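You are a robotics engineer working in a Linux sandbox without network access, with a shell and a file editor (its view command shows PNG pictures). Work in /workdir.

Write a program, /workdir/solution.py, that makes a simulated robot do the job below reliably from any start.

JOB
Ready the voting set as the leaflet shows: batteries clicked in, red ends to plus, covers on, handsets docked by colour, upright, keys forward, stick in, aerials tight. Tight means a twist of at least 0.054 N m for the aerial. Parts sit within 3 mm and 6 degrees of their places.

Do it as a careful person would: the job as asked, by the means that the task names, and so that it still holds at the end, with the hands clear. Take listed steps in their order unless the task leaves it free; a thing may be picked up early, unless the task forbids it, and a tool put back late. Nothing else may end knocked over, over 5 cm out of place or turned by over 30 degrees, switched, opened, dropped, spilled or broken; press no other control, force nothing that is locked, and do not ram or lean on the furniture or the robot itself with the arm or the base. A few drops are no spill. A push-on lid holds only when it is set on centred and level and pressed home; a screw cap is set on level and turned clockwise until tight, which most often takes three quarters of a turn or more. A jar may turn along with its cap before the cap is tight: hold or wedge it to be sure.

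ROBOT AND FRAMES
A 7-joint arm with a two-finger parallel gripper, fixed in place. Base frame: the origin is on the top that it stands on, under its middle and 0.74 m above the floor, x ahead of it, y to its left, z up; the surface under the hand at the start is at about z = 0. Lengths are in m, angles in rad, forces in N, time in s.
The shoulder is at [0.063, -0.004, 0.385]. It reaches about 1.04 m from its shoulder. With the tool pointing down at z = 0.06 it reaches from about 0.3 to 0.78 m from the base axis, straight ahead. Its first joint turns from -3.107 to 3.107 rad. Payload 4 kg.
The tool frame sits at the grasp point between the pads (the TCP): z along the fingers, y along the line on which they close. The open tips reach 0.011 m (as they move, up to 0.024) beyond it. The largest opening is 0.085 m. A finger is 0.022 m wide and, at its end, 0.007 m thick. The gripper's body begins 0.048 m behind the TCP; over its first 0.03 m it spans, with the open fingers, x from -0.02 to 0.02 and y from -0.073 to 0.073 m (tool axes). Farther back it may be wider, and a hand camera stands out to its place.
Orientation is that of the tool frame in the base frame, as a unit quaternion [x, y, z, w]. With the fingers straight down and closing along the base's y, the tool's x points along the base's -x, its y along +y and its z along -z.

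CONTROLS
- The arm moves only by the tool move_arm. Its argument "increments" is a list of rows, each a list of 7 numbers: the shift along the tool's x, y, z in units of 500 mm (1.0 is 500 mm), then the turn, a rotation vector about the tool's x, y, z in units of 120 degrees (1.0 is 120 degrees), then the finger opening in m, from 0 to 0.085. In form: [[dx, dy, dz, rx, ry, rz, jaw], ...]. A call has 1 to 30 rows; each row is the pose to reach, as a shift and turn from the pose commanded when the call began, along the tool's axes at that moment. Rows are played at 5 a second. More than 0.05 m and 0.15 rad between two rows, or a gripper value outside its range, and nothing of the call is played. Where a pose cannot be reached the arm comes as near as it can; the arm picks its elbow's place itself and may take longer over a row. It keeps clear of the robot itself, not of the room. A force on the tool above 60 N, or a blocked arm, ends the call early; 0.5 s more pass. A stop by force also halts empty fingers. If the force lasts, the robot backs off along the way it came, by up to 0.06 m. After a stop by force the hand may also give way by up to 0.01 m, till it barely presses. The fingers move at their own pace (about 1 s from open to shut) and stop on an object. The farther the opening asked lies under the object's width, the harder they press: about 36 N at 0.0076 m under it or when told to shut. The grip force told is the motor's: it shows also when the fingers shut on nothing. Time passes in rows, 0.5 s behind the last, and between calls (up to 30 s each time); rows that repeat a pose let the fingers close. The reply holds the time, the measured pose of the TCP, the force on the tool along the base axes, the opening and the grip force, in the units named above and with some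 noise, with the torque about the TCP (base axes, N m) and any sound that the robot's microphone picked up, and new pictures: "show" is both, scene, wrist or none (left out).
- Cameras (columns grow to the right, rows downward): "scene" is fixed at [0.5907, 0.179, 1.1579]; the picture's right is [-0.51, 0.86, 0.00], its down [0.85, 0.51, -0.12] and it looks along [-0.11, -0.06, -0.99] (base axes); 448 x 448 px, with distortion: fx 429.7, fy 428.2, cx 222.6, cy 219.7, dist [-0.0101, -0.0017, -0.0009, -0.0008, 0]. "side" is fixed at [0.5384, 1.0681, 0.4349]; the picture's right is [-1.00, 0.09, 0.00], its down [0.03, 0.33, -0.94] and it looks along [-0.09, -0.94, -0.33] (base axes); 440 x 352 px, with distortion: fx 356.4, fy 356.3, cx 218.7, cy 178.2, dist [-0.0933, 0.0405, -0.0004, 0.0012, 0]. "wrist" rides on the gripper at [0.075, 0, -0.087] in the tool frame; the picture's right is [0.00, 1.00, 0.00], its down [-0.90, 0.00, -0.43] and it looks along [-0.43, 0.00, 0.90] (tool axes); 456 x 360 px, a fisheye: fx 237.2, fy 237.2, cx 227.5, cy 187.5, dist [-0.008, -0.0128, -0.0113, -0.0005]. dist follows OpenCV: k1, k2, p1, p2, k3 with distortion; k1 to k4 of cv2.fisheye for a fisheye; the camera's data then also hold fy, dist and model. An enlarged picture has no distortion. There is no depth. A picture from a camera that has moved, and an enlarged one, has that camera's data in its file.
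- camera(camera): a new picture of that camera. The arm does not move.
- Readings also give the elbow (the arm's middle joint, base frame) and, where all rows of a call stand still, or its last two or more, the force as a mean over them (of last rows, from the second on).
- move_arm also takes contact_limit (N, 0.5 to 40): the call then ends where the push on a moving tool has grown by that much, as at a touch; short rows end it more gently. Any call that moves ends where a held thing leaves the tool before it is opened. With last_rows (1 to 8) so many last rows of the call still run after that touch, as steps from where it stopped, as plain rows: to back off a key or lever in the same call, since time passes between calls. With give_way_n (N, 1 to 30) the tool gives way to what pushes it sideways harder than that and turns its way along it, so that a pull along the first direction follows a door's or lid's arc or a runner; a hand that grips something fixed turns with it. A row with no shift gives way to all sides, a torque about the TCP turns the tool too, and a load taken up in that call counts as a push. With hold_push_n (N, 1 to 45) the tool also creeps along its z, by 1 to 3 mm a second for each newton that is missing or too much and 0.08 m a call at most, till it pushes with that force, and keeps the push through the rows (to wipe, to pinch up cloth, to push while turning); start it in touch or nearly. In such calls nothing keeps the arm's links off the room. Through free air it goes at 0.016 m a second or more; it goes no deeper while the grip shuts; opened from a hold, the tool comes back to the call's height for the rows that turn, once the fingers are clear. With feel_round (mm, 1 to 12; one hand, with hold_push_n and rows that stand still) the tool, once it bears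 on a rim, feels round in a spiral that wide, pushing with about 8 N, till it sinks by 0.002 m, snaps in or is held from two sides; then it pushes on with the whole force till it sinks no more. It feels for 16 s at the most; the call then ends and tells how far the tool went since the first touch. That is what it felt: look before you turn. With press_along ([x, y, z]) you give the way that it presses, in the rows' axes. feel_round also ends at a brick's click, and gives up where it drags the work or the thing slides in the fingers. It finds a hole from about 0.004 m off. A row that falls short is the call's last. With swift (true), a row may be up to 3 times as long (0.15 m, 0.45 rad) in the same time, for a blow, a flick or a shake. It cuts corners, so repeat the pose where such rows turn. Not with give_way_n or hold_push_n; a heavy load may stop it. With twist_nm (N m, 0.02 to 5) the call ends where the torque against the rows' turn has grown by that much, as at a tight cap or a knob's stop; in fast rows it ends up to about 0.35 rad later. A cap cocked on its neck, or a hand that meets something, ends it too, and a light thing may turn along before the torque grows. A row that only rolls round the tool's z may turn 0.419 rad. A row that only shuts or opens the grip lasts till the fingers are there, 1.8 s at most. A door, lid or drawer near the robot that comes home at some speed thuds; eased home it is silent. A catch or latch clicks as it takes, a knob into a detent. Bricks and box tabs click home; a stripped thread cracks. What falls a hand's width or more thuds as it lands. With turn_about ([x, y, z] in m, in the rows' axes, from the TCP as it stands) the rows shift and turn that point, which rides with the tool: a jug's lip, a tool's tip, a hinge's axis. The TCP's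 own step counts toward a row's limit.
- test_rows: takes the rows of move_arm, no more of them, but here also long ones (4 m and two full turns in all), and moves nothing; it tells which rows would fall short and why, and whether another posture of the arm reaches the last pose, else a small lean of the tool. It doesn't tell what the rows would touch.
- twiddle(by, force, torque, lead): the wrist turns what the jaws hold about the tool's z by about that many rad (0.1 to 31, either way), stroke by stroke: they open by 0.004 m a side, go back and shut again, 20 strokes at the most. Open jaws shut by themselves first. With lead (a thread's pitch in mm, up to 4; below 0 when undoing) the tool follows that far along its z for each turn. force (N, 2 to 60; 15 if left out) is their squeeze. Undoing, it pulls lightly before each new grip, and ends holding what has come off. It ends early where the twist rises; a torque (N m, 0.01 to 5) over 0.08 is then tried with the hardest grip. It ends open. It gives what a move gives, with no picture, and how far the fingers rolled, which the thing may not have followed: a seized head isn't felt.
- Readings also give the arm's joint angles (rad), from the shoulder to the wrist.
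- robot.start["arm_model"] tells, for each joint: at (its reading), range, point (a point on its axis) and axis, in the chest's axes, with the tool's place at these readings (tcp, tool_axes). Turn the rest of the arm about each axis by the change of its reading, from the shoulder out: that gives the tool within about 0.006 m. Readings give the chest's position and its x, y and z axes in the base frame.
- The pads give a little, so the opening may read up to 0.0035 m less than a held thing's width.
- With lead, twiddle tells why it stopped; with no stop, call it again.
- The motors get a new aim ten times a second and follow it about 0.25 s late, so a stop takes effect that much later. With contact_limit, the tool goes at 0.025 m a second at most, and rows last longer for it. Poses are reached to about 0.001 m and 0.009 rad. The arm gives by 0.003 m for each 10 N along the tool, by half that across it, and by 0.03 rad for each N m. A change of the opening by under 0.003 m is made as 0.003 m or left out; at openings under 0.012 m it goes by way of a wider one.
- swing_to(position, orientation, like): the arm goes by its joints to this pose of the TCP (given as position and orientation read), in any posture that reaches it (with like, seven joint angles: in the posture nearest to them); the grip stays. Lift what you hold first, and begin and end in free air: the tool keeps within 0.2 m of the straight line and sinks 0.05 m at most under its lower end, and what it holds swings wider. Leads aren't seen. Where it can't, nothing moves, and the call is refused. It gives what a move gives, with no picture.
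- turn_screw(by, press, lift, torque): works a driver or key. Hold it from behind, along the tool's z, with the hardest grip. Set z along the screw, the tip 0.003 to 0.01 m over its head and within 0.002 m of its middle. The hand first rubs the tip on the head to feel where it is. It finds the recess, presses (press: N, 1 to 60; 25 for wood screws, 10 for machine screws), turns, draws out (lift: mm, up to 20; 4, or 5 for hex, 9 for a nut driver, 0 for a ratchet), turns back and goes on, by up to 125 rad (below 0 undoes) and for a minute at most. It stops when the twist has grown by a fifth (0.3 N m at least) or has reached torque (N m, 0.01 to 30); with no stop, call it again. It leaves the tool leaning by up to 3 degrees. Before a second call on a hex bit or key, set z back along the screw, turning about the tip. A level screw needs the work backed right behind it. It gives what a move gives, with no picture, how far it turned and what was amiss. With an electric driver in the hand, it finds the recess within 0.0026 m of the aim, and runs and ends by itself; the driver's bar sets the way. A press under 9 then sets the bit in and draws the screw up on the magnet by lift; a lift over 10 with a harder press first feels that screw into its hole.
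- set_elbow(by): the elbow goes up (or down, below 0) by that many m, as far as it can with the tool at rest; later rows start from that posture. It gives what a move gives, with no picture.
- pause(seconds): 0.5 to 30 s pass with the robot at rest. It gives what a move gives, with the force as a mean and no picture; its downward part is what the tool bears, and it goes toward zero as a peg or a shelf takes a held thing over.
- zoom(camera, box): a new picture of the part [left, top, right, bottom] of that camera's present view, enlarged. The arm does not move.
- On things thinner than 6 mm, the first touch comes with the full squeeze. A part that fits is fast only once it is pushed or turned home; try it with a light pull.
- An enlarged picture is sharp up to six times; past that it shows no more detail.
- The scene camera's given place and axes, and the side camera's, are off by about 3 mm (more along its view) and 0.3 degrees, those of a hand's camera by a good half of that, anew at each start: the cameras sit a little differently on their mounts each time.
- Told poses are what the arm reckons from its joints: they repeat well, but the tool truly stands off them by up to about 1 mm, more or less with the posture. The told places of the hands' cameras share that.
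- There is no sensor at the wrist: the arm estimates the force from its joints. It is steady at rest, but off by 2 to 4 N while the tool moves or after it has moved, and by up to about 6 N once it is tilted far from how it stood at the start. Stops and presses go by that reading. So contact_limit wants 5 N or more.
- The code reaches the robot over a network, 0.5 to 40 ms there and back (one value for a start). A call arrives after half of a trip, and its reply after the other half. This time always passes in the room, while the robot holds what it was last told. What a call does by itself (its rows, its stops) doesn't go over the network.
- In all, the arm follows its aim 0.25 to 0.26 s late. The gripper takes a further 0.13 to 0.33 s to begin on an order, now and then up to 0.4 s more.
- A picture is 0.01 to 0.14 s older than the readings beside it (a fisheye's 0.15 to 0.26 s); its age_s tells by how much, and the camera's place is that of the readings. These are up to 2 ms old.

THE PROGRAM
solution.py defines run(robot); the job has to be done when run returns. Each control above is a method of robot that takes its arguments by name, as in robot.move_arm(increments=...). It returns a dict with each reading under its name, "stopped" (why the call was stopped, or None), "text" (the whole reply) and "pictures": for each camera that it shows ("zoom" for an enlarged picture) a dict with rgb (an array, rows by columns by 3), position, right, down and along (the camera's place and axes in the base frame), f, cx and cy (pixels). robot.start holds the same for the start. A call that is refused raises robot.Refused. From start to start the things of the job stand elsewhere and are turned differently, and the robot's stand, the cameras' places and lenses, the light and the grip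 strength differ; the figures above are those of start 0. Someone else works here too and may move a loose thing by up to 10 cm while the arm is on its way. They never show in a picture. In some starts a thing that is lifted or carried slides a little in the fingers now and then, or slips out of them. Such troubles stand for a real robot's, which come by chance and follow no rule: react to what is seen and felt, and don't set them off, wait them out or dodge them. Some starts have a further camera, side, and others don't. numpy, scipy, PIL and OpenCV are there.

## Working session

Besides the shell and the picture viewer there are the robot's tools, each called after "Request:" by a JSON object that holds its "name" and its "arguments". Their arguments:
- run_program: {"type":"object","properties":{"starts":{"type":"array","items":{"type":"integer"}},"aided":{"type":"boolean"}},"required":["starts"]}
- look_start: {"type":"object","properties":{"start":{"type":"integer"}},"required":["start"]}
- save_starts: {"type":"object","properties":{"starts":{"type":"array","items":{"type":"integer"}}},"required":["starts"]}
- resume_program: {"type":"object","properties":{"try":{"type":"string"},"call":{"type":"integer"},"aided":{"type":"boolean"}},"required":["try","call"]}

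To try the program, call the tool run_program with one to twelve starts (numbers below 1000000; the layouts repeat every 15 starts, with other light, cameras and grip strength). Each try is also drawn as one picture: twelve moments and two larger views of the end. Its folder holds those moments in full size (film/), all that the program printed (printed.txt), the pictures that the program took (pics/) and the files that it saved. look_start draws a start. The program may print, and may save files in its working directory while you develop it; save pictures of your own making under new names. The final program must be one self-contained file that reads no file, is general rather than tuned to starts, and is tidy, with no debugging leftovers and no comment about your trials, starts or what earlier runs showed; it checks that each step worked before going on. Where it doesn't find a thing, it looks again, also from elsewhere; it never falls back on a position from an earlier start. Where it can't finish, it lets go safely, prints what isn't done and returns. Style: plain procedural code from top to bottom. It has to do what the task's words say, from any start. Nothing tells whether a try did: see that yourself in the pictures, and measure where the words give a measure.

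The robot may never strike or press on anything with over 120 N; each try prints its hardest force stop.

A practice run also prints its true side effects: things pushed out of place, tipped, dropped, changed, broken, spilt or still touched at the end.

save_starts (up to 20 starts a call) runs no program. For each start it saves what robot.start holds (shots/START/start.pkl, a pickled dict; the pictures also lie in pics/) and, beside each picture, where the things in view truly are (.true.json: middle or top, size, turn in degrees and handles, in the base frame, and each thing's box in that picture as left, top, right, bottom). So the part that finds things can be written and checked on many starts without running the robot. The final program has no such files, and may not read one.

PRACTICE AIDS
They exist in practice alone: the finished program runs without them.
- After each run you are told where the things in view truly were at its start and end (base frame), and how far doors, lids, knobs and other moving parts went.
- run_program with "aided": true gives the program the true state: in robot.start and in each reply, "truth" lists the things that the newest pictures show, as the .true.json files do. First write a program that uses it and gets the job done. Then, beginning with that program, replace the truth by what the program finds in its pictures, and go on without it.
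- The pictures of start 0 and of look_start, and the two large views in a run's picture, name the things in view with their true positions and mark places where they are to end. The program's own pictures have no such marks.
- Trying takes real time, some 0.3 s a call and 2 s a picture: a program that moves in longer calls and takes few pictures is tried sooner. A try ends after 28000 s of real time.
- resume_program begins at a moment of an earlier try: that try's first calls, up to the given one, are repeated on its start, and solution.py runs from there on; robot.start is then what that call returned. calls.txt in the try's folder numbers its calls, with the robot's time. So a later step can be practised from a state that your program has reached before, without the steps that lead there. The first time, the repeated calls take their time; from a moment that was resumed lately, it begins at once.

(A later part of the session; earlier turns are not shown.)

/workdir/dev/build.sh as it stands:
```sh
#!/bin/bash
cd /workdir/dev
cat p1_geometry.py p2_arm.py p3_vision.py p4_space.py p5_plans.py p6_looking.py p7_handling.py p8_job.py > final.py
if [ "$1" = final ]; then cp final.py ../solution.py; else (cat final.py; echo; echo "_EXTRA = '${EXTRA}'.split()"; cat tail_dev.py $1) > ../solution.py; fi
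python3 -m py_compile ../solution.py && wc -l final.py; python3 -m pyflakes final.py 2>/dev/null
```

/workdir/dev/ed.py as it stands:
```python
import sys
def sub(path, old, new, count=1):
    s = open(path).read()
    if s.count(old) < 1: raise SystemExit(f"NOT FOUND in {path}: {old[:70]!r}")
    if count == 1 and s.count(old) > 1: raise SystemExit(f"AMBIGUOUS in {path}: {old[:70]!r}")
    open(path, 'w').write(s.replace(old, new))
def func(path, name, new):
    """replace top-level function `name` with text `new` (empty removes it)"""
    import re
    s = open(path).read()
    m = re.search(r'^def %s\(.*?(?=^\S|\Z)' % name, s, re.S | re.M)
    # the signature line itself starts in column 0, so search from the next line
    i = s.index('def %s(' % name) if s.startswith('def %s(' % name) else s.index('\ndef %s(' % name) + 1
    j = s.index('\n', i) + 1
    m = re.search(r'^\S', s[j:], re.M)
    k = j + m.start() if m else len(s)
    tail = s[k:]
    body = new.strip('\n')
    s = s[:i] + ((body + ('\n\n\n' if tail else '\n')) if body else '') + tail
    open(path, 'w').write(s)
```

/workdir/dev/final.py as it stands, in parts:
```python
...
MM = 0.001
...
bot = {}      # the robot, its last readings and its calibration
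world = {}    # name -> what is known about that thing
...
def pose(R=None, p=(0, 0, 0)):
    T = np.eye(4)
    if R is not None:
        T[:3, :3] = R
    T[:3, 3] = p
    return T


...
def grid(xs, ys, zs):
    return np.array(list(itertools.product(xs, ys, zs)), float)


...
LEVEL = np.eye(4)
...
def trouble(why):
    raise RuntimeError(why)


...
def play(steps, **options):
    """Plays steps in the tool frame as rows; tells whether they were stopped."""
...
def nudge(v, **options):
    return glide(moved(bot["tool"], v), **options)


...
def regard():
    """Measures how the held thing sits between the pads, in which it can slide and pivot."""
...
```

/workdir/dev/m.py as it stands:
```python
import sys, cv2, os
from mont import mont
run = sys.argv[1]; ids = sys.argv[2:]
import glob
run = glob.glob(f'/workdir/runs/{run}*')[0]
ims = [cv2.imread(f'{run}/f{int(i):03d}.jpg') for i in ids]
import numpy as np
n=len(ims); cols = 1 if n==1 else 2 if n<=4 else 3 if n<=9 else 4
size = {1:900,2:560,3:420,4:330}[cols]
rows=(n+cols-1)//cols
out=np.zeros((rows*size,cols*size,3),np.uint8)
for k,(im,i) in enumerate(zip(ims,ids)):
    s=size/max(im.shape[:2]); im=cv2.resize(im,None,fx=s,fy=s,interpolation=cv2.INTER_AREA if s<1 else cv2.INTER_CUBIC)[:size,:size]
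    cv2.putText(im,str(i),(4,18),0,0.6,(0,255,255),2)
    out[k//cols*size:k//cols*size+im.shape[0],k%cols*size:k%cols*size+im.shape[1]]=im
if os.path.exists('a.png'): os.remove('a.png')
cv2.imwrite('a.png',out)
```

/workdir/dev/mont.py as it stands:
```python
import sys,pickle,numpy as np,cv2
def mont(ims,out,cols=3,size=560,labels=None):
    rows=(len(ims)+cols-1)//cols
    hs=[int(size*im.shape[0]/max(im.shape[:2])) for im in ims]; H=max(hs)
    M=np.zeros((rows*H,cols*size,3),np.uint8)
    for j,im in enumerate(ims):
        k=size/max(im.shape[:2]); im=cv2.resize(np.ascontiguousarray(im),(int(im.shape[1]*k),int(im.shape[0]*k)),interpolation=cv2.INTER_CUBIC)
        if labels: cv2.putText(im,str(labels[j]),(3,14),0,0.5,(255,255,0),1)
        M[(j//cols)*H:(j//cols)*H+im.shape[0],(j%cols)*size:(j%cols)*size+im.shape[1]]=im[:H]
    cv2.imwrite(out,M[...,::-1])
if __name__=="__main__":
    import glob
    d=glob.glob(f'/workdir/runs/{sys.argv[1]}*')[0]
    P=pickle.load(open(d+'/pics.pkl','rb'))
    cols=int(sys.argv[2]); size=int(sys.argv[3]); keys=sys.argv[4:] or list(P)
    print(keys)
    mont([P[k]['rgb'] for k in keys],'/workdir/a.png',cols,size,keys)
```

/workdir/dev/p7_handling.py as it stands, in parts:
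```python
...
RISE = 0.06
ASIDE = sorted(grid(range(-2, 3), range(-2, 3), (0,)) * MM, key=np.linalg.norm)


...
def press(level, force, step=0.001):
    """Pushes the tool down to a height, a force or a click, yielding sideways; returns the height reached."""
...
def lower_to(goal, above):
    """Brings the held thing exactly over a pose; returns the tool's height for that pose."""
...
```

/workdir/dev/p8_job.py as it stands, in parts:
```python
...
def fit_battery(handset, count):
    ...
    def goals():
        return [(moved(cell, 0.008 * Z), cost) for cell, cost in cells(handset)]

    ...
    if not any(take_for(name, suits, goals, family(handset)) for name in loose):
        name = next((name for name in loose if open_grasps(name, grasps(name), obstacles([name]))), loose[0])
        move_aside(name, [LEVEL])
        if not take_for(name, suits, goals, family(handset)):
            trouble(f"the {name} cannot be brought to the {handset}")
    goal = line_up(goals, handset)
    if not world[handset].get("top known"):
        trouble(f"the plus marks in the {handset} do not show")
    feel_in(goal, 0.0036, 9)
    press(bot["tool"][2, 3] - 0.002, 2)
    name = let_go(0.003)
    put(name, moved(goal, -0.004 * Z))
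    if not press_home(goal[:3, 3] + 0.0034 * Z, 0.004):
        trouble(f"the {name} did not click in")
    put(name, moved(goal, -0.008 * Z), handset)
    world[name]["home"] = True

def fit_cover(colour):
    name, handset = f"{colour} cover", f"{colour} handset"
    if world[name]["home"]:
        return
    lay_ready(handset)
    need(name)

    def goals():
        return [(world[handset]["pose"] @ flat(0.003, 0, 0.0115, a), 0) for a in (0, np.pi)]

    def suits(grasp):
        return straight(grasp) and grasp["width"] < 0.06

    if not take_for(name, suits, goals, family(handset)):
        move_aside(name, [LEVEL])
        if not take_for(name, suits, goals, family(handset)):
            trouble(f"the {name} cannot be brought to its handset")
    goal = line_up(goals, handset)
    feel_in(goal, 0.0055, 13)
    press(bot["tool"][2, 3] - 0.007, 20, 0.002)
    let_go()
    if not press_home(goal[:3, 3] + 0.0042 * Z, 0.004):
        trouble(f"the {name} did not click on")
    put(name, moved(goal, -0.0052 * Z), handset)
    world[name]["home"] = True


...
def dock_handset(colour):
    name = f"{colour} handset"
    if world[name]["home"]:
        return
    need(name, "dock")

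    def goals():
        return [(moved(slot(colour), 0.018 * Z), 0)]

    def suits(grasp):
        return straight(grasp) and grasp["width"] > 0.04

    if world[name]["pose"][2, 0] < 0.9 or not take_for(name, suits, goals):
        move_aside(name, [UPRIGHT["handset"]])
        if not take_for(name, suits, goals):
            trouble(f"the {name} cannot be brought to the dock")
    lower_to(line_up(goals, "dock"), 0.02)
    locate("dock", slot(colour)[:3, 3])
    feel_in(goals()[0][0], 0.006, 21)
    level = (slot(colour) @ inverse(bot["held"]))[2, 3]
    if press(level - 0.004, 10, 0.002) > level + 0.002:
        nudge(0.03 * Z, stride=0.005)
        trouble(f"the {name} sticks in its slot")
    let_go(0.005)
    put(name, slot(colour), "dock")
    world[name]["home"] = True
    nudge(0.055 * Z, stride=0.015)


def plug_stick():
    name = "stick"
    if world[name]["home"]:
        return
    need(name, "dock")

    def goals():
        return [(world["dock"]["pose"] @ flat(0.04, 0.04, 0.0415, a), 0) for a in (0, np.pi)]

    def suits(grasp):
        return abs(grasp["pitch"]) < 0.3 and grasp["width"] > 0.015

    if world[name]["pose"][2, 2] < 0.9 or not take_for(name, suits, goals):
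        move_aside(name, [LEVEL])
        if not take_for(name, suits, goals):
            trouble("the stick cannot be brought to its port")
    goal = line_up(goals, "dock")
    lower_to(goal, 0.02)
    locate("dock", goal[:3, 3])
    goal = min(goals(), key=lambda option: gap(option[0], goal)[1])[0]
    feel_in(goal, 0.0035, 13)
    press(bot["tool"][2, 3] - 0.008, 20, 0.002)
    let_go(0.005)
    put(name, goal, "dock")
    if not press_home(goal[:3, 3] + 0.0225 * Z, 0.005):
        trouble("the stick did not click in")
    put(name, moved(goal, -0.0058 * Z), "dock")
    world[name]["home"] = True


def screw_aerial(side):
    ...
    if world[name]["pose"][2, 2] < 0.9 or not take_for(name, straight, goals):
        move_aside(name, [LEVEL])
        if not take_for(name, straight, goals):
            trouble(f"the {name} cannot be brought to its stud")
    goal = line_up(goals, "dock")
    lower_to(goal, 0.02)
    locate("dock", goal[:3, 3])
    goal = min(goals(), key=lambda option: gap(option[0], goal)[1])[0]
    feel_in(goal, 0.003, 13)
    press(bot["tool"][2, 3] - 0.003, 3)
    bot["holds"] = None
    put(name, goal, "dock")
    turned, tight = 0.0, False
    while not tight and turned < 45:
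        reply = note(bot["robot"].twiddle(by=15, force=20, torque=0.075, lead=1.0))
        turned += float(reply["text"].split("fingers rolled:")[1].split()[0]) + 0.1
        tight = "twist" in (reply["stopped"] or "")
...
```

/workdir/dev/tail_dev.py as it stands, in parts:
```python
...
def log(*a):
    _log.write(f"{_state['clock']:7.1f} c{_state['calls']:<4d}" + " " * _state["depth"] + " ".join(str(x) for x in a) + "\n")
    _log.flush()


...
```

Request:
{"name": "resume_program", "arguments": {"try": "018_start8", "call": 340}}

```text
start 8: the program ran to its end; ended at 422 s after 10 calls; force stops 0; side effects: vote orange lid is still touched; picture: runs/020_start8/film.png
truly, at the start (base frame, m): voting dock middle [0.532, -0.01, 0.027], turned -136.0 degrees; blue voting handset middle [0.324, 0.155, 0.012], turned -116.0 degrees; green voting handset middle [0.2, 0.052, 0.012], turned -125.0 degrees; orange voting handset middle [0.452, 0.229, 0.012], turned -25.0 degrees; battery middle [0.586, 0.42, 0.007], turned 54.0 degrees; battery middle [0.644, 0.258, 0.007], turned 21.0 degrees; blue battery cover middle [0.826, 0.295, 0.006], turned 168.0 degrees; battery middle [0.492, 0.409, 0.007], turned 36.0 degrees; battery middle [0.54, 0.369, 0.007], turned 82.0 degrees; green battery cover middle [0.599, 0.189, 0.006], turned -137.0 degrees; battery middle [0.481, 0.32, 0.007], turned -30.0 degrees; battery middle [0.717, 0.296, 0.007], turned 56.0 degrees; orange battery cover middle [0.711, 0.134, 0.006], turned -86.0 degrees; aerial middle [0.343, -0.21, 0.05], turned -155.0 degrees; aerial middle [0.253, -0.253, 0.05], turned -155.0 degrees; receiver stick middle [0.298, -0.232, 0.035], turned -155.0 degrees
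truly, at the end (base frame, m): voting dock middle [0.532, -0.01, 0.027], turned -136.0 degrees; blue voting handset middle [0.326, 0.152, 0.012], turned -116.0 degrees; green voting handset middle [0.294, 0.347, 0.012], turned -118.0 degrees; orange voting handset middle [0.451, 0.226, 0.012], turned -25.0 degrees; battery middle [0.284, 0.348, 0.012], turned -118.0 degrees; battery middle [0.333, 0.146, 0.012], turned -116.0 degrees; blue battery cover middle [0.826, 0.295, 0.006], turned 168.0 degrees; battery middle [0.3, 0.34, 0.012], turned -119.0 degrees; battery middle [0.457, 0.233, 0.012], turned -25.0 degrees; green battery cover middle [0.599, 0.189, 0.006], turned -137.0 degrees; battery middle [0.317, 0.153, 0.012], turned -116.0 degrees; orange battery cover middle [0.454, 0.224, 0.03], turned -25.0 degrees; aerial middle [0.343, -0.21, 0.05], turned -155.0 degrees; aerial middle [0.253, -0.253, 0.05], turned -155.0 degrees; receiver stick middle [0.298, -0.232, 0.035], turned -155.0 degrees; cell rack middle [0.604, 0.315, 0.005], turned -135.0 degrees
```

```bash
cd /workdir/runs/020* && cut -c1-400 log.txt | grep -v -e "^joint" -e "^elbow" -e "^chest" -e "^orient"; cut -d'q' -f1 all.txt
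```

```text
  413.5 c342 !! stopped in row 5: it sank and bears again, or is held from two sides; the commanded pose is now the measured o [] z 39.6 F [-0.6, -1.0, -0.1] w 0.0499
  413.5 c342 clock: 413.5
position: [0.4513, 0.2242, 0.0396]
force: [-0.6, -1.0, -0.1]
mean force: [-0.23, -0.84, 1.89]
torque: [-0.02, -0.13, -0.2]
width: 0.0499
grip_force: 42.7
the tool went since the first touch: [-0.0015, -0.0006, -0.0071]
stopped in row 5: it sank and bears again, or is held from two sides; the commanded pose is now the measured one
  415.3 c345 fit f001 orange d [0.1 0.1 -0.2 0.0 0.0 0.0] share 0.99 at [450.6 225.6 11.0 0.0 0.0 -25.1]
  415.3 c345 top lead nan
  420.2 c347 !! stopped in row 5: it sank and bears again, or is held from two sides; the commanded pose is now the measured o [] z 39.8 F [-0.5, -0.6, 1.3] w 0.0499
  420.2 c347 clock: 420.2
position: [0.4519, 0.2275, 0.0398]
force: [-0.5, -0.6, 1.3]
mean force: [-1.38, -0.78, 2.62]
torque: [-0.01, -0.26, -0.21]
width: 0.0499
grip_force: 42.6
the tool went since the first touch: [-0.0022, 0.0015, -0.0072]
stopped in row 5: it sank and bears again, or is held from two sides; the commanded pose is now the measured one
  422.0 c350 fit f002 orange d [-0.3 0.2 0.0 0.0 0.0 -0.1] share 0.99 at [450.4 225.9 11.1 0.0 0.0 -25.2]
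  422.0 c350 top lead nan
  422.0 c350 end
408.6 c340 [452.5 224.8 48.6 175.5 -38.8 -0.2] F [0.7, 0.0, -1.5] M [-0.11, -0.14, -0.16] w 0.0499 43.0 
409.5 c341 [452.9 224.7 47.7 175.4 -38.8 0.0] F [0.5, -0.7, -1.2] M [0.03, -0.2, -0.21] w 0.0499 43.1 
413.5 c342 [451.3 224.2 39.6 175.7 -38.9 0.7] F [-0.6, -1.0, -0.1] M [-0.02, -0.13, -0.2] w 0.0499 42.7 
414.2 c343 [452.3 224.4 48.8 175.5 -39.0 -0.4] F [-1.0, -0.4, -0.8] M [0.06, -0.2, -0.2] w 0.0499 42.7 
415.3 c344 [452.2 224.5 48.6 175.5 -39.0 -0.4] F [-1.1, -0.4, -0.8] M [0.06, -0.2, -0.19] w 0.0499 43.2 
416.1 c346 [453.1 226.1 47.4 175.5 -39.0 -0.4] F [-1.3, -0.2, -0.9] M [0.04, -0.23, -0.22] w 0.0499 43.2 
420.2 c347 [451.9 227.5 39.8 175.2 -38.8 0.0] F [-0.5, -0.6, 1.3] M [-0.01, -0.26, -0.21] w 0.0499 42.6 
421.0 c348 [452.4 224.2 48.8 175.1 -38.9 -0.2] F [0.4, -0.5, -0.9] M [0.02, -0.04, -0.26] w 0.0499 43.4 
422.0 c349 [452.4 224.4 48.4 175.1 -38.7 -0.2] F [0.4, -0.4, -1.0] M [0.03, -0.03, -0.26] w 0.0499 43.5 
```

```bash
cd /workdir/runs/018_start8 && awk '{c=substr($2,2)+0} (c>=440 && c<=469) || (c>=578 && c<=604)' all.txt | cut -d'M' -f1 | cut -c1-140; grep -A8 "c416  feel_in" log.txt | cut -c1-80;  grep -A14 "c539  feel_in" log.txt | cut -c1-80
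```

```text
497.8 c440 [292.5 343.1 47.8 -154.0 -91.5 0.2] F [-2.9, 0.1, -1.1] 
498.7 c441 [291.2 343.8 47.8 154.6 91.9 -0.4] F [-2.4, -0.8, -1.3] 
499.4 c442 [291.2 343.5 46.4 154.6 91.9 -0.4] F [-2.1, -1.0, -1.0] 
500.2 c443 [291.1 343.6 45.3 154.6 91.9 -0.4] F [-1.7, -1.6, -0.7] 
500.9 c444 [291.2 343.5 44.3 154.6 91.9 -0.4] F [-1.7, -1.3, -0.4] 
501.6 c445 [291.2 343.6 44.4 154.6 91.9 -0.4] F [-1.7, -1.2, -0.5] 
502.4 c446 [291.5 343.8 43.1 154.6 91.9 -0.4] F [-1.3, -1.1, 0.0] 
503.1 c447 [291.3 343.8 41.5 154.6 91.9 -0.4] F [-1.6, -1.2, -0.2] 
503.8 c448 [291.4 343.6 40.7 154.6 91.9 -0.4] F [-1.8, -1.2, -0.3] 
504.5 c449 [291.2 343.5 38.5 154.6 91.9 -0.2] F [-1.9, -1.1, 0.7] 
505.2 c450 [291.3 343.7 38.3 154.5 91.8 0.2] F [-2.4, -2.0, 3.9] 
506.0 c451 [291.4 343.9 38.2 154.5 91.6 0.4] F [-3.6, -3.5, 9.9] 
506.7 c452 [291.5 343.9 38.2 154.5 91.6 0.4] F [-4.0, -1.7, 11.3] 
507.4 c453 [291.5 344.0 38.1 154.3 91.7 0.5] F [-2.8, -2.3, 15.1] 
508.1 c454 [291.7 344.3 37.9 154.2 91.6 0.7] F [-3.5, -3.1, 19.7] 
508.9 c455 [291.9 344.3 38.2 154.6 91.9 0.2] F [-2.0, -1.3, 5.4] 
510.4 c456 [291.9 344.2 38.2 154.6 91.9 0.2] F [-1.8, -1.1, 0.6] 
511.1 c457 [291.3 343.6 60.4 154.5 91.8 0.0] F [-0.1, -1.2, -1.0] 
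512.9 c458 [291.3 343.8 60.3 154.5 91.8 0.0] F [-0.4, -1.5, -1.2] 
513.6 c459 [291.8 342.3 57.7 154.6 91.7 -0.2] F [-0.9, -1.8, -0.4] 
514.5 c460 [290.9 343.1 54.5 154.7 91.8 0.7] F [-1.5, -1.9, 0.7] 
515.5 c461 [291.8 342.7 53.5 154.6 91.7 0.0] F [-1.8, -1.3, 1.0] 
516.4 c462 [291.8 342.6 53.4 -154.6 -91.7 0.2] F [-1.1, -1.2, 1.4] 
517.1 c463 [292.1 342.9 49.9 -154.6 -91.7 0.2] F [-1.1, -0.7, 1.3] 
517.8 c464 [292.0 343.1 47.9 -154.6 -91.7 0.2] F [-0.8, -0.2, 3.0] 
518.6 c465 [292.1 343.2 47.6 -154.6 -91.7 0.2] F [-1.6, -1.5, 9.8] 
519.3 c466 [292.4 342.9 46.4 -154.5 -91.6 0.2] F [-1.4, -1.3, 13.8] 
520.0 c467 [292.4 342.9 46.2 -154.5 -91.6 0.2] F [-2.3, -2.0, 19.3] 
520.8 c468 [292.5 343.0 46.6 -154.6 -91.7 0.2] F [-1.4, -0.4, 7.0] 
521.7 c469 [292.0 342.2 92.8 -154.6 -91.7 0.2] F [0.1, -1.3, 0.0] 
640.1 c578 [325.1 147.2 48.9 -151.6 -95.2 -0.7] F [0.2, -1.2, -0.5] 
640.8 c579 [325.5 147.1 47.9 -151.6 -95.3 -0.7] F [0.1, -0.3, -0.3] 
641.5 c580 [325.4 147.1 48.0 -151.6 -95.3 -0.7] F [0.1, -0.2, -0.3] 
642.3 c581 [325.6 147.4 46.4 -151.6 -95.3 -0.7] F [-0.6, -0.4, 0.1] 
643.0 c582 [325.7 147.4 45.3 -151.6 -95.3 -0.7] F [-0.9, -0.8, 0.0] 
643.7 c583 [325.7 147.5 43.9 -151.6 -95.3 -0.7] F [-0.9, -0.8, -0.4] 
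644.4 c584 [325.7 147.3 43.0 -151.6 -95.2 -0.7] F [-0.7, -1.1, -1.0] 
645.2 c585 [325.4 147.1 41.9 -151.7 -95.3 -0.5] F [-0.6, -1.4, -0.8] 
645.9 c586 [325.5 147.6 40.4 -151.7 -95.3 -0.5] F [-0.6, -0.9, -0.4] 
646.6 c587 [325.6 147.4 39.3 -151.7 -95.3 -0.5] F [-0.6, -0.9, 2.9] 
647.3 c588 [325.7 147.4 39.1 -151.6 -95.2 -0.2] F [-1.0, -1.3, 7.9] 
648.1 c589 [325.8 147.4 39.0 -151.4 -95.1 -0.2] F [-1.5, -1.5, 13.4] 
648.8 c590 [325.9 147.4 38.9 -151.4 -95.1 -0.0] F [-1.5, -1.6, 15.8] 
649.5 c591 [325.8 147.4 38.3 -151.3 -95.0 -0.0] F [-1.9, -1.7, 20.6] 
650.2 c592 [325.7 147.5 38.6 -151.6 -95.1 -0.2] F [-1.1, -1.0, 5.5] 
651.8 c593 [326.0 147.6 38.6 -151.6 -95.1 -0.2] F [-0.4, -0.9, -0.4] 
652.5 c594 [325.5 146.9 61.6 -151.6 -95.1 -0.5] F [1.2, -0.1, -0.6] 
654.2 c595 [325.6 147.5 61.4 -151.6 -95.1 -0.5] F [1.0, 0.0, 0.1] 
655.0 c596 [324.5 148.1 59.1 152.4 95.5 0.4] F [0.5, -0.6, 0.3] 
655.9 c597 [324.5 148.1 53.8 -152.4 -95.5 0.7] F [0.2, -0.3, 0.2] 
656.6 c598 [324.5 148.0 50.4 -152.4 -95.5 0.7] F [-0.1, -0.3, 0.3] 
657.4 c599 [324.4 148.1 47.9 -152.4 -95.5 0.7] F [0.2, -0.2, 1.9] 
658.1 c600 [324.7 148.3 47.6 -152.3 -95.5 0.5] F [0.0, -0.2, 7.8] 
658.8 c601 [324.5 148.3 46.5 -152.3 -95.5 0.5] F [-0.4, -0.4, 14.2] 
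659.5 c602 [324.6 148.3 46.3 -152.3 -95.7 0.5] F [-1.3, -1.1, 21.5] 
660.2 c603 [324.7 148.4 46.7 -152.3 -95.5 0.7] F [0.2, -0.1, 6.9] 
661.2 c604 [323.5 148.0 94.0 -152.3 -95.5 0.5] F [0.5, -1.0, 0.6] 
  476.6 c416  feel_in [291.4 342.6 22.1 0.0 -0.0 -118.6] 0.0055 13
  482.1 c420   press 0.0404 4.5000
  485.2 c424    -> 0.0459
  486.8 c426   press 0.0404 4.5000
  489.7 c430    -> 0.0456
  491.4 c432   press 0.0404 4.5000
  494.3 c436    -> 0.0455
  498.7 c441   press 0.0404 4.5000
  503.8 c448    -> 0.0407
  607.1 c539  feel_in [324.0 148.1 22.8 -0.0 0.0 64.4] 0.0055 13
  611.5 c542   press 0.0414 4.5000
  615.2 c547    -> 0.0463
  619.6 c552   press 0.0414 4.5000
  623.2 c557    -> 0.0465
  626.8 c561   press 0.0414 4.5000
  630.4 c566    -> 0.0460
  632.0 c568   press 0.0414 4.5000
  635.6 c573    -> 0.0460
  640.1 c578   press 0.0414 4.5000
  645.2 c585    -> 0.0419
  645.2 c585  press 0.0349 20 0.0020
  650.2 c592   -> 0.0383
  650.2 c592  let_go
  651.8 c593   -> blue cover
```

```bash
cd /workdir/dev && python3 - <<'E'
from ed import *
func('p7_handling.py', 'feel_in', '''
def feel_in(goal, depth):
    """Lowers the held thing into an opening; where it lands on the rim, feels round for the way in."""
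    for width in (2.5, 4):
        level = lower_to(goal, depth + 0.002)
        if press(level, 3.5) < level + 0.45 * depth:
            return
        play([LEVEL] * 5, hold_push_n=4, feel_round=width)
        if bot["tool"][2, 3] < level + 0.45 * depth:
            return
        nudge((level + depth + 0.004 - bot["tool"][2, 3]) * Z)
        regard()
    trouble(f"the {bot['holds']} does not go in")
''')
sub('p7_handling.py', "ASIDE = sorted(grid(range(-2, 3), range(-2, 3), (0,)) * MM, key=np.linalg.norm)\n", "")
sub('p8_job.py', "feel_in(goal, 0.0036, 9)", "feel_in(goal, 0.0036)")
sub('p8_job.py', '''    feel_in(goal, 0.0055, 13)
    press(bot["tool"][2, 3] - 0.007, 20, 0.002)
''', '''    feel_in(goal, 0.0055)
    nudge(goal[:3, 1] * (goal[:3, 1] @ (goal - world[name]["pose"])[:3, 3]))
    press(bot["tool"][2, 3] - 0.005, 4)
''')
sub('p8_job.py', "feel_in(goals()[0][0], 0.006, 21)", "feel_in(goals()[0][0], 0.006)")
sub('p8_job.py', "feel_in(goal, 0.0035, 13)", "feel_in(goal, 0.0035)")
sub('p8_job.py', "feel_in(goal, 0.003, 13)", "feel_in(goal, 0.003)")
E
cat > lg.sh <<'E'
#!/bin/bash
# lg.sh RUN [from_call [to_call]] : compact log
d=$(ls -d /workdir/runs/$1*|head -1)
awk -v a=${2:-0} -v b=${3:-99999} '{c=substr($2,2)+0} ($2 !~ /^c/) || (c>=a && c<=b)' $d/log.txt | sed -e 's/-0\.0\b/0/g' -e 's/ 0\.0\b/ 0/g' -e 's/; the commanded pose.*measured o//' -e 's/^ *//' | cut -c1-${W:-150}
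E
cat > rd.sh <<'E'
#!/bin/bash
# rd.sh RUN from to : readings
d=$(ls -d /workdir/runs/$1*|head -1)
awk -v a=$2 -v b=$3 '{c=substr($2,2)+0} (c>=a && c<=b)' $d/all.txt | cut -d"${D:-q}" -f1
E
cat > sm.sh <<'E'
#!/bin/bash
# sm.sh RUN... : summary of steps and troubles
for r in "$@"; do d=$(ls -d /workdir/runs/$r*|head -1); echo "== $d"
grep -E -e "^ *[0-9.]+ c[0-9]+ +(move_aside|trouble|REFUSED|moved|Traceback|end|shift_dock)" -e '!! [a-z]' -e "Error" $d/log.txt | sed -e 's/-0\.0\b/0/g' -e 's/ 0\.0\b/ 0/g' -e 's/; the commanded pose.*measured o//' -e 's/^ *//' -e 's/  */ /g' -e 's/stopped in row [0-9]*: //' | cut -c1-${W:-130}; done
E
chmod +x *.sh; ./build.sh
```

```text
1717 final.py
```

Request:
{"name": "run_program", "arguments": {"starts": [8,2,9]}}

```text
start 8: the program ran to its end; ended at 835 s after 693 calls; force stops 0; side effects: none; picture: runs/021_start8/film.png
truly, at the start (base frame, m): voting dock middle [0.532, -0.01, 0.027], turned -136.0 degrees; blue voting handset middle [0.324, 0.155, 0.012], turned -116.0 degrees; green voting handset middle [0.2, 0.052, 0.012], turned -125.0 degrees; orange voting handset middle [0.452, 0.229, 0.012], turned -25.0 degrees; battery middle [0.586, 0.42, 0.007], turned 54.0 degrees; battery middle [0.644, 0.258, 0.007], turned 21.0 degrees; blue battery cover middle [0.826, 0.295, 0.006], turned 168.0 degrees; battery middle [0.492, 0.409, 0.007], turned 36.0 degrees; battery middle [0.54, 0.369, 0.007], turned 82.0 degrees; green battery cover middle [0.599, 0.189, 0.006], turned -137.0 degrees; battery middle [0.481, 0.32, 0.007], turned -30.0 degrees; battery middle [0.717, 0.296, 0.007], turned 56.0 degrees; orange battery cover middle [0.711, 0.134, 0.006], turned -86.0 degrees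; aerial middle [0.343, -0.21, 0.05], turned -155.0 degrees; aerial middle [0.253, -0.253, 0.05], turned -155.0 degrees; receiver stick middle [0.298, -0.232, 0.035], turned -155.0 degrees
truly, at the end (base frame, m): voting dock middle [0.532, -0.01, 0.027], turned -136.0 degrees; blue voting handset middle [0.336, 0.152, 0.012], turned -115.0 degrees; green voting handset middle [0.295, 0.348, 0.012], turned -120.0 degrees; orange voting handset middle [0.454, 0.227, 0.012], turned -25.0 degrees; battery middle [0.286, 0.35, 0.012], turned -119.0 degrees; battery middle [0.343, 0.146, 0.012], turned -116.0 degrees; blue battery cover middle [0.328, 0.153, 0.019], turned -115.0 degrees; battery middle [0.301, 0.341, 0.012], turned -120.0 degrees; battery middle [0.46, 0.234, 0.012], turned -25.0 degrees; green battery cover middle [0.293, 0.346, 0.018], turned -120.0 degrees; battery middle [0.453, 0.218, 0.012], turned -25.0 degrees; battery middle [0.327, 0.153, 0.012], turned -115.0 degrees; orange battery cover middle [0.457, 0.226, 0.018], turned -25.0 degrees; aerial middle [0.343, -0.21, 0.05], turned -155.0 degrees; aerial middle [0.253, -0.253, 0.05], turned -155.0 degrees; receiver stick middle [0.298, -0.232, 0.035], turned -155.0 degrees
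the blue cover: the blue cover did not click on
the blue cover: the blue cover has not been found
the blue cover: the blue cover has not been found
the blue cover: the blue cover has not been found
the blue cover: the blue cover has not been found
the blue cover: the blue cover has not been found
Not done: the blue cover; docking the orange handset; docking the green handset; docking the blue handset; the stick; the left aerial; the right aerial

start 2: the program ran to its end; ended at 625 s after 529 calls; force stops 0; side effects: none; picture: runs/021_start2/film.png
truly, at the start (base frame, m): voting dock middle [0.488, 0.038, 0.027], turned 28.0 degrees; blue voting handset middle [0.361, 0.137, 0.012], turned -139.0 degrees; green voting handset middle [0.216, 0.164, 0.012], turned -106.0 degrees; orange voting handset middle [0.472, 0.241, 0.012], turned -141.0 degrees; battery middle [0.465, 0.362, 0.007], turned -128.0 degrees; battery middle [0.874, 0.329, 0.007], turned -164.0 degrees; blue battery cover middle [0.65, 0.304, 0.006], turned 24.0 degrees; battery middle [0.601, 0.499, 0.007], turned -92.0 degrees; battery middle [0.665, 0.144, 0.007], turned -131.0 degrees; green battery cover middle [0.599, 0.212, 0.006], turned -66.0 degrees; battery middle [0.345, 0.359, 0.007], turned 101.0 degrees; battery middle [0.29, 0.256, 0.007], turned 75.0 degrees; orange battery cover middle [0.788, 0.218, 0.006], turned -139.0 degrees; aerial middle [0.4, -0.14, 0.05], turned -154.0 degrees; aerial middle [0.311, -0.184, 0.05], turned -154.0 degrees; receiver stick middle [0.356, -0.162, 0.035], turned -154.0 degrees
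truly, at the end (base frame, m): voting dock middle [0.488, 0.038, 0.027], turned 28.0 degrees; blue voting handset middle [0.367, 0.132, 0.012], turned -139.0 degrees; green voting handset middle [0.293, 0.407, 0.012], turned -120.0 degrees; orange voting handset middle [0.472, 0.246, 0.012], turned -140.0 degrees; battery middle [0.464, 0.251, 0.012], turned -139.0 degrees; battery middle [0.359, 0.137, 0.012], turned -138.0 degrees; blue battery cover middle [0.65, 0.304, 0.006], turned 24.0 degrees; battery middle [0.37, 0.123, 0.012], turned -139.0 degrees; battery middle [0.284, 0.409, 0.012], turned -120.0 degrees; green battery cover middle [0.599, 0.212, 0.006], turned -66.0 degrees; battery middle [0.476, 0.237, 0.012], turned -140.0 degrees; battery middle [0.3, 0.4, 0.012], turned -120.0 degrees; orange battery cover middle [0.463, 0.252, 0.02], turned -140.0 degrees; aerial middle [0.4, -0.14, 0.05], turned -154.0 degrees; aerial middle [0.311, -0.184, 0.05], turned -154.0 degrees; receiver stick middle [0.356, -0.162, 0.035], turned -154.0 degrees
batteries in the green handset: the battery 1 slipped out of the fingers
batteries in the blue handset: the battery 2 has moved in the fingers
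batteries in the blue handset: the fingers did not close on the battery 4
the orange cover: the orange cover slipped out of the fingers
the orange cover: the hand cannot get at the orange handset
the orange cover: the hand cannot get at the orange handset
the orange cover: the hand cannot get at the orange handset
the orange cover: the hand cannot get at the orange handset
the orange cover: the hand cannot get at the orange handset
Not done: the orange cover; the green cover; the blue cover; docking the orange handset; docking the green handset; docking the blue handset; the stick; the left aerial; the right aerial

start 9: the program ran to its end; ended at 738 s after 630 calls; force stops 0; side effects: none; picture: runs/021_start9/film.png
truly, at the start (base frame, m): voting dock middle [0.47, -0.031, 0.027], turned -118.0 degrees; blue voting handset middle [0.297, 0.038, 0.012], turned -120.0 degrees; green voting handset middle [0.201, -0.152, 0.012], turned -144.0 degrees; orange voting handset middle [0.33, 0.202, 0.012], turned -137.0 degrees; battery middle [0.401, 0.136, 0.007], turned -171.0 degrees; battery middle [0.872, 0.236, 0.007], turned 99.0 degrees; blue battery cover middle [0.686, 0.424, 0.006], turned -41.0 degrees; battery middle [0.69, 0.152, 0.007], turned -50.0 degrees; battery middle [0.689, 0.054, 0.007], turned 169.0 degrees; green battery cover middle [0.6, 0.122, 0.006], turned -132.0 degrees; battery middle [0.758, 0.165, 0.007], turned -34.0 degrees; battery middle [0.444, 0.336, 0.007], turned 85.0 degrees; orange battery cover middle [0.697, 0.234, 0.006], turned -142.0 degrees; aerial middle [0.344, -0.232, 0.05], turned -165.0 degrees; aerial middle [0.247, -0.257, 0.05], turned -165.0 degrees; receiver stick middle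 [0.296, -0.244, 0.035], turned -165.0 degrees
truly, at the end (base frame, m): voting dock middle [0.47, -0.031, 0.027], turned -118.0 degrees; blue voting handset middle [0.347, 0.394, 0.012], turned -119.0 degrees; green voting handset middle [0.193, -0.389, 0.012], turned 120.0 degrees; orange voting handset middle [0.326, 0.204, 0.012], turned -136.0 degrees; battery middle [0.318, 0.209, 0.012], turned -136.0 degrees; battery middle [0.353, 0.387, 0.012], turned -120.0 degrees; blue battery cover middle [0.348, 0.39, 0.02], turned -119.0 degrees; battery middle [0.184, -0.391, 0.012], turned 120.0 degrees; battery middle [0.199, -0.382, 0.012], turned 119.0 degrees; green battery cover middle [0.192, -0.386, 0.018], turned 120.0 degrees; battery middle [0.337, 0.396, 0.012], turned -120.0 degrees; battery middle [0.33, 0.196, 0.012], turned -137.0 degrees; orange battery cover middle [0.324, 0.202, 0.018], turned -136.0 degrees; aerial middle [0.344, -0.232, 0.05], turned -165.0 degrees; aerial middle [0.247, -0.257, 0.05], turned -165.0 degrees; receiver stick middle [0.296, -0.244, 0.035], turned -165.0 degrees
batteries in the orange handset: the fingers did not close on the battery 4
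docking the orange handset: the hand cannot get at the orange handset
docking the orange handset: the hand cannot get at the orange handset
docking the orange handset: the hand cannot get at the orange handset
docking the orange handset: the hand cannot get at the orange handset
docking the orange handset: the hand cannot get at the orange handset
docking the orange handset: the hand cannot get at the orange handset
Not done: docking the orange handset; docking the green handset; docking the blue handset; the stick; the left aerial; the right aerial
```

```bash
cd /workdir/dev && grep -n "fit_cover blue" ../runs/021_start8/log.txt | head -2; ./lg.sh 021_start8 440 640 | grep -v -e "^[0-9.]* c[0-9]* *take" -e "line_up" -e "top lead" | head -70
```

```text
200:  485.7 c427 fit_cover blue
266:  658.2 c555 fit_cover blue
503.8 c441    -> {pitch=0.524 offset=0.000 width=0.050 opening=0.066 cost=0.583 total=0.710}
503.8 c441   set_down [470.0 370.0 5.5 0 0 30.0]
509.6 c445     fit f036 blue d [0.2 0 -0.5 0 -0.1 0] share 1.00 at [469.9 370.4 64.8 -0.1 0.2 30.1]
509.6 c446     -> [470.0 370.0 5.5 0 0 30.0]
517.1 c452    press 0.0203 3
520.7 c457     -> 0.0259
520.7 c457    let_go
522.3 c458     -> blue cover
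528.6 c463   fit f037 blue d [-0.8 -0.4 -1.0 0 0 0] share 1.00 at [469.8 369.9 4.5 0 0 29.7]
536.7 c469   -> {pitch=0.000 offset=0.000 width=0.050 opening=0.066 cost=0.001 total=0.235}
541.0 c472   fit f038 blue d [0 0.5 0.2 0 0 -0.1] share 1.00 at [325.6 150.3 83.4 0.2 0.2 64.7]
541.0 c474   fit f039 blue d [0.9 0.2 -0.1 0 0 0.2] share 0.97 at [327.2 151.7 11.2 0 0 -115.2]
541.0 c474   -> [326.0 149.0 22.7 0 0 64.8]
541.0 c474  feel_in [326.0 149.0 22.7 0 0 64.8] 0.0055
548.3 c480   press 0.0409 3.5000
551.2 c484    -> 0.0462
569.7 c488   fit f040 blue d [-0.1 -0.2 0.3 0 0.1 0.1] share 0.95 at [327.7 149.7 31.3 0.3 -0.5 64.6]
573.4 c492   press 0.0406 3.5000
577.1 c497    -> 0.0458
592.7 c498   !! stopped in row 5: it sank and bears again, or is held from two sides [] z 40.6 F [0.3, 0.2, -0.8] w 0.0499
595.0 c500  press 0.0351 4
597.9 c504   -> 0.0386
597.9 c504  let_go
599.6 c505   -> blue cover
599.6 c505  press_home [0.326, 0.149, 0.0269] 0.0040
604.6 c510   press 0.0427 47 0.0030
611.4 c519    -> 0.0478
612.3 c520   -> False
612.3 c520  trouble the blue cover did not click on
612.3 c520 free_hand
612.3 c520 survey
612.3 c520  park arr
618.5 c527  spot {} ['dock', 'orange handset', 'green handset', 'blue handset', 'blue cover', 'rack', 'holder']
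618.5 c527   -> ['blue cover']
618.5 c527  overview f041
618.5 c527  park arr
624.3 c533  spot {} ['blue cover']
624.3 c533   -> ['blue cover']
624.3 c533  overview f042
631.3 c537  spot {} ['blue cover']
631.3 c537   -> ['blue cover']
631.3 c537  overview f043
635.1 c540  spot {} ['blue cover']
635.1 c540   -> ['blue cover']
635.1 c540  overview f044
641.3 c544  spot {} ['blue cover']
641.3 c544   -> ['blue cover']
641.3 c544  overview f045
645.2 c547  spot {} ['blue cover']
645.2 c547   -> ['blue cover']
645.2 c547  overview f046
649.1 c550  spot {} ['blue cover']
649.1 c550   -> ['blue cover']
649.1 c550  overview f047
658.2 c555  spot {} ['blue cover']
658.2 c555   -> ['blue cover']
658.2 c555  overview f048
658.2 c555 fit_cover blue
658.2 c555  trouble the blue cover has not been found
658.2 c555 free_hand
658.2 c555 survey
658.2 c555  park arr
662.2 c561  spot {} ['dock', 'orange handset', 'green handset', 'blue handset', 'blue cover', 'rack', 'holder']
662.2 c561   -> ['blue cover']
662.2 c561  overview f049
662.2 c561  park arr
667.2 c567  spot {} ['blue cover']
667.2 c567   -> ['blue cover']
667.2 c567  overview f050
674.4 c571  spot {} ['blue cover']
```

```bash
cd /workdir/dev && ./sm.sh 021_start2 021_start9
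```

```text
== /workdir/runs/021_start2
30.3 c18 moved blue cover [-5.5 1.5 0 0 0 -0.4]
117.0 c98 move_aside green handset list
169.3 c139 !! the held thing left the toolne [] z 90.0 F [0.2, 0, -0.9] w 0.0045
170.3 c140 trouble the battery 1 slipped out of the fingers
279.4 c234 move_aside battery 2 list
342.8 c280 trouble the battery 2 has moved in the fingers
412.5 c348 move_aside battery 4 list
420.6 c354 moved battery 4 [-4.3 2.6 0 0 0 -0.4]
429.6 c362 trouble the fingers did not close on the battery 4
438.5 c370 move_aside battery 4 list
450.7 c375 moved battery 4 [-5.3 2.9 0 0 0 -0.5]
524.8 c446 move_aside orange cover list
580.5 c495 !! the held thing left the toolne [] z 67.6 F [0.1, -0.5, 0.6] w 0.0385
582.0 c496 trouble the orange cover slipped out of the fingers
587.9 c503 move_aside orange handset list
587.9 c503 trouble the hand cannot get at the orange handset
595.7 c509 move_aside orange handset list
595.7 c509 trouble the hand cannot get at the orange handset
602.8 c515 move_aside orange handset list
602.8 c515 trouble the hand cannot get at the orange handset
610.5 c521 move_aside orange handset list
610.5 c521 trouble the hand cannot get at the orange handset
618.0 c527 move_aside orange handset list
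618.0 c527 trouble the hand cannot get at the orange handset
625.1 c529 end
== /workdir/runs/021_start9
105.5 c80 trouble the fingers did not close on the battery 4
170.1 c129 move_aside green handset list
322.4 c260 move_aside blue handset list
414.2 c337 move_aside battery 6 list
533.3 c438 !! it sank and bears again, or is held from two sides [] z 37.6 F [-0.2, -0.4, 1.2] w 0.0499
589.4 c490 !! it sank and bears again, or is held from two sides [] z 40.2 F [-0.7, -0.1, 0.1] w 0.0499
610.0 c513 move_aside blue cover list
687.0 c573 !! it sank and bears again, or is held from two sides [] z 43.0 F [0.2, 0.3, 0.7] w 0.0499
709.4 c598 move_aside orange handset list
709.4 c598 trouble the hand cannot get at the orange handset
714.0 c604 move_aside orange handset list
714.0 c604 trouble the hand cannot get at the orange handset
718.8 c610 move_aside orange handset list
718.8 c610 trouble the hand cannot get at the orange handset
723.4 c616 move_aside orange handset list
723.4 c616 trouble the hand cannot get at the orange handset
728.0 c622 move_aside orange handset list
728.0 c622 trouble the hand cannot get at the orange handset
732.7 c628 move_aside orange handset list
732.7 c628 trouble the hand cannot get at the orange handset
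737.6 c630 end
```

```bash
cd /workdir/dev && ./rd.sh 021_start2 135 141; echo; ./rd.sh 021_start2 490 497; echo; ./lg.sh 021_start2 270 281;  ./rd.sh 021_start2 274 280; ./lg.sh 021_start9 570 598 | cut -c1-100; grep -B1 -A1 -E "^(139|495) " ../runs/021_start2/calls.txt
```

```text
164.9 c135 [289.5 256.3 29.4 109.4 -142.8 -0.0] F [-0.5, -0.4, 0.7] M [0.12, -0.12, 0.01] w 0.03 0.0 
166.4 c136 [289.5 256.3 29.4 -109.4 142.8 -0.7] F [0.9, -0.2, 0.7] M [0.16, 0.06, -0.03] w 0.014 32.1 
167.2 c137 [289.5 256.3 29.4 -109.4 142.8 -0.7] F [0.9, -0.1, 0.7] M [0.14, 0.07, -0.03] w 0.014 32.6 
168.7 c138 [290.3 255.4 90.3 -109.4 142.8 -0.7] F [0.3, 0.1, -0.9] M [-0.02, 0.06, -0.3] w 0.014 0.0 
169.3 c139 [290.2 255.6 90.0 -109.4 142.8 -0.7] F [0.2, 0.0, -0.9] M [0.0, 0.05, -0.3] w 0.0045 0.1 
170.3 c140 [290.3 255.6 90.1 -109.4 142.8 -0.7] F [0.3, 0.0, -1.0] M [0.0, 0.05, -0.3] w 0.0045 0.2 
174.9 c141 [435.8 63.1 255.8 -149.4 99.5 0.9] F [-0.2, 1.3, -1.0] M [-0.18, 0.01, 0.01] w 0.0045 0.0 

577.9 c490 [470.0 245.1 100.5 -169.1 -61.3 0.5] F [0.1, 0.5, -0.2] M [-0.06, 0.15, 0.05] w 0.05 30.5 
578.8 c494 [470.0 245.1 100.4 -169.1 -61.3 0.5] F [0.2, 0.4, -0.2] M [-0.05, 0.17, 0.05] w 0.05 30.6 
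580.5 c495 [469.6 245.0 67.6 -168.4 -61.9 -0.0] F [0.1, -0.5, 0.6] M [0.12, 0.09, 0.1] w 0.0385 0.1 
582.0 c496 [469.7 245.0 67.6 -168.4 -61.9 -0.0] F [0.3, -0.2, 0.6] M [0.09, 0.12, 0.11] w 0.0415 0.0 
584.1 c497 [501.9 1.8 274.5 179.6 8.6 0.4] F [0.7, 0.8, 0.1] M [-0.16, 0.2, -0.03] w 0.0415 0.0 

323.7 c272   -> {pitch=0.000 offset=0.000 width=0.014 opening=0.030 cost=0.002 total=0.341}
323.7 c272  line_up fn blue handset
333.1 c275   fit f022 battery d [-0.7 0.5 2.5 0.1 -9.0 -0.1] share 0.54 at [368.3 131.3 81.9 3.5 -8.7 40.5]
333.1 c277   fit f023 blue d [1.0 0.2 0.4 0 0 0] share 0.89 at [361.8 137.1 11.9 0 0 40.5]
333.1 c277   top lead -0.34
342.8 c280   fit f024 battery d [1.2 -0.7 -0.3 0 -0.9 0.1] share 0.30 at [363.9 127.9 79.6 -1.5 -0.4 -139.6]
342.8 c280   trouble the battery 2 has moved in the fingers
342.8 c280 free_hand
342.8 c280  set_down [350.0 290.0 7.1 0 0 -120.0]
342.8 c280   line_up fn
333.1 c274 [369.3 131.5 101.0 -62.5 168.5 0.2] F [0.8, 0.3, -0.1] M [0.02, 0.29, 0.07] w 0.014 26.7 
341.8 c278 [361.9 126.0 98.6 -165.5 -60.8 -12.4] F [0.0, 0.0, -0.9] M [0.0, -0.09, 0.05] w 0.014 26.5 
342.8 c279 [362.0 126.0 98.6 -165.5 -60.8 -12.4] F [0.0, 0.0, -1.0] M [0.01, -0.09, 0.05] w 0.014 26.6 
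682.3 c572    -> 0.0496
687.0 c573   !! stopped in row 5: it sank and bears again, or is held from two sides [] z 43.0 F [0.
689.2 c575  press 0.0377 4
690.7 c577   -> 0.0425
690.7 c577  let_go
692.4 c578   -> blue cover
692.4 c578  press_home [0.3446, 0.3879, 0.0274] 0.0040
699.3 c585   press 0.0433 47 0.0030
708.5 c597    -> 0.0481
709.4 c598   -> True
709.4 c598 dock_handset orange
709.4 c598  move_aside orange handset list
709.4 c598   take orange handset fn
709.4 c598   trouble the hand cannot get at the orange handset
709.4 c598 free_hand
709.4 c598 survey
709.4 c598  park arr
138 168.7 s move_arm
139 169.3 s swing_to
140 170.3 s pause
--
494 578.8 s move_arm
495 580.5 s move_arm
496 582.0 s pause
```

```bash
cd /workdir/dev && grep -E "fit f|overview" ../runs/021_start2/log.txt | awk '{print $1,$2,$3,$4,$5}' | tr '\n' ';' | cut -c1-2000
```

```text
11.3 c7 overview f001 ;20.9 c11 fit f002 dark;30.3 c19 fit f003 battery;41.6 c29 fit f004 battery;41.6 c31 fit f005 orange;73.4 c58 fit f006 battery;93.3 c70 fit f007 battery;93.3 c72 fit f008 orange;122.5 c103 fit f009 green;137.7 c115 fit f010 green;160.4 c132 fit f011 battery;180.4 c147 overview f012 ;195.5 c153 fit f013 battery;215.2 c165 fit f014 battery;215.2 c167 fit f015 green;243.7 c197 fit f016 battery;256.6 c207 fit f017 battery;256.6 c209 fit f018 green;286.3 c239 fit f019 battery;300.9 c250 fit f020 battery;315.6 c266 fit f021 battery;333.1 c275 fit f022 battery;333.1 c277 fit f023 blue;342.8 c280 fit f024 battery;345.7 c283 fit f025 battery;364.8 c302 overview f026 ;374.3 c307 fit f027 battery;388.0 c319 fit f028 battery;388.0 c321 fit f029 blue;420.6 c355 fit f030 battery;438.5 c370 overview f031 ;450.7 c376 fit f032 battery;467.2 c388 fit f033 battery;488.9 c408 fit f034 battery;503.2 c420 fit f035 battery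;503.2 c422 fit f036 blue;533.4 c452 fit f037 orange;549.5 c464 fit f038 orange;564.9 c480 fit f039 orange;577.9 c491 fit f040 orange;577.9 c493 fit f041 orange;587.9 c503 overview f042 ;595.7 c509 overview f043 ;602.8 c515 overview f044 ;610.5 c521 overview f045 ;618.0 c527 overview f046 ;
```

```bash
cd /workdir/dev && python3 m.py 021_start2 22 24 41 46; cp a.png b.png; python3 m.py 021_start9 $(grep overview ../runs/021_start9/log.txt | tail -1 | sed 's/.*f0*//')
```

```text
(no output)
```

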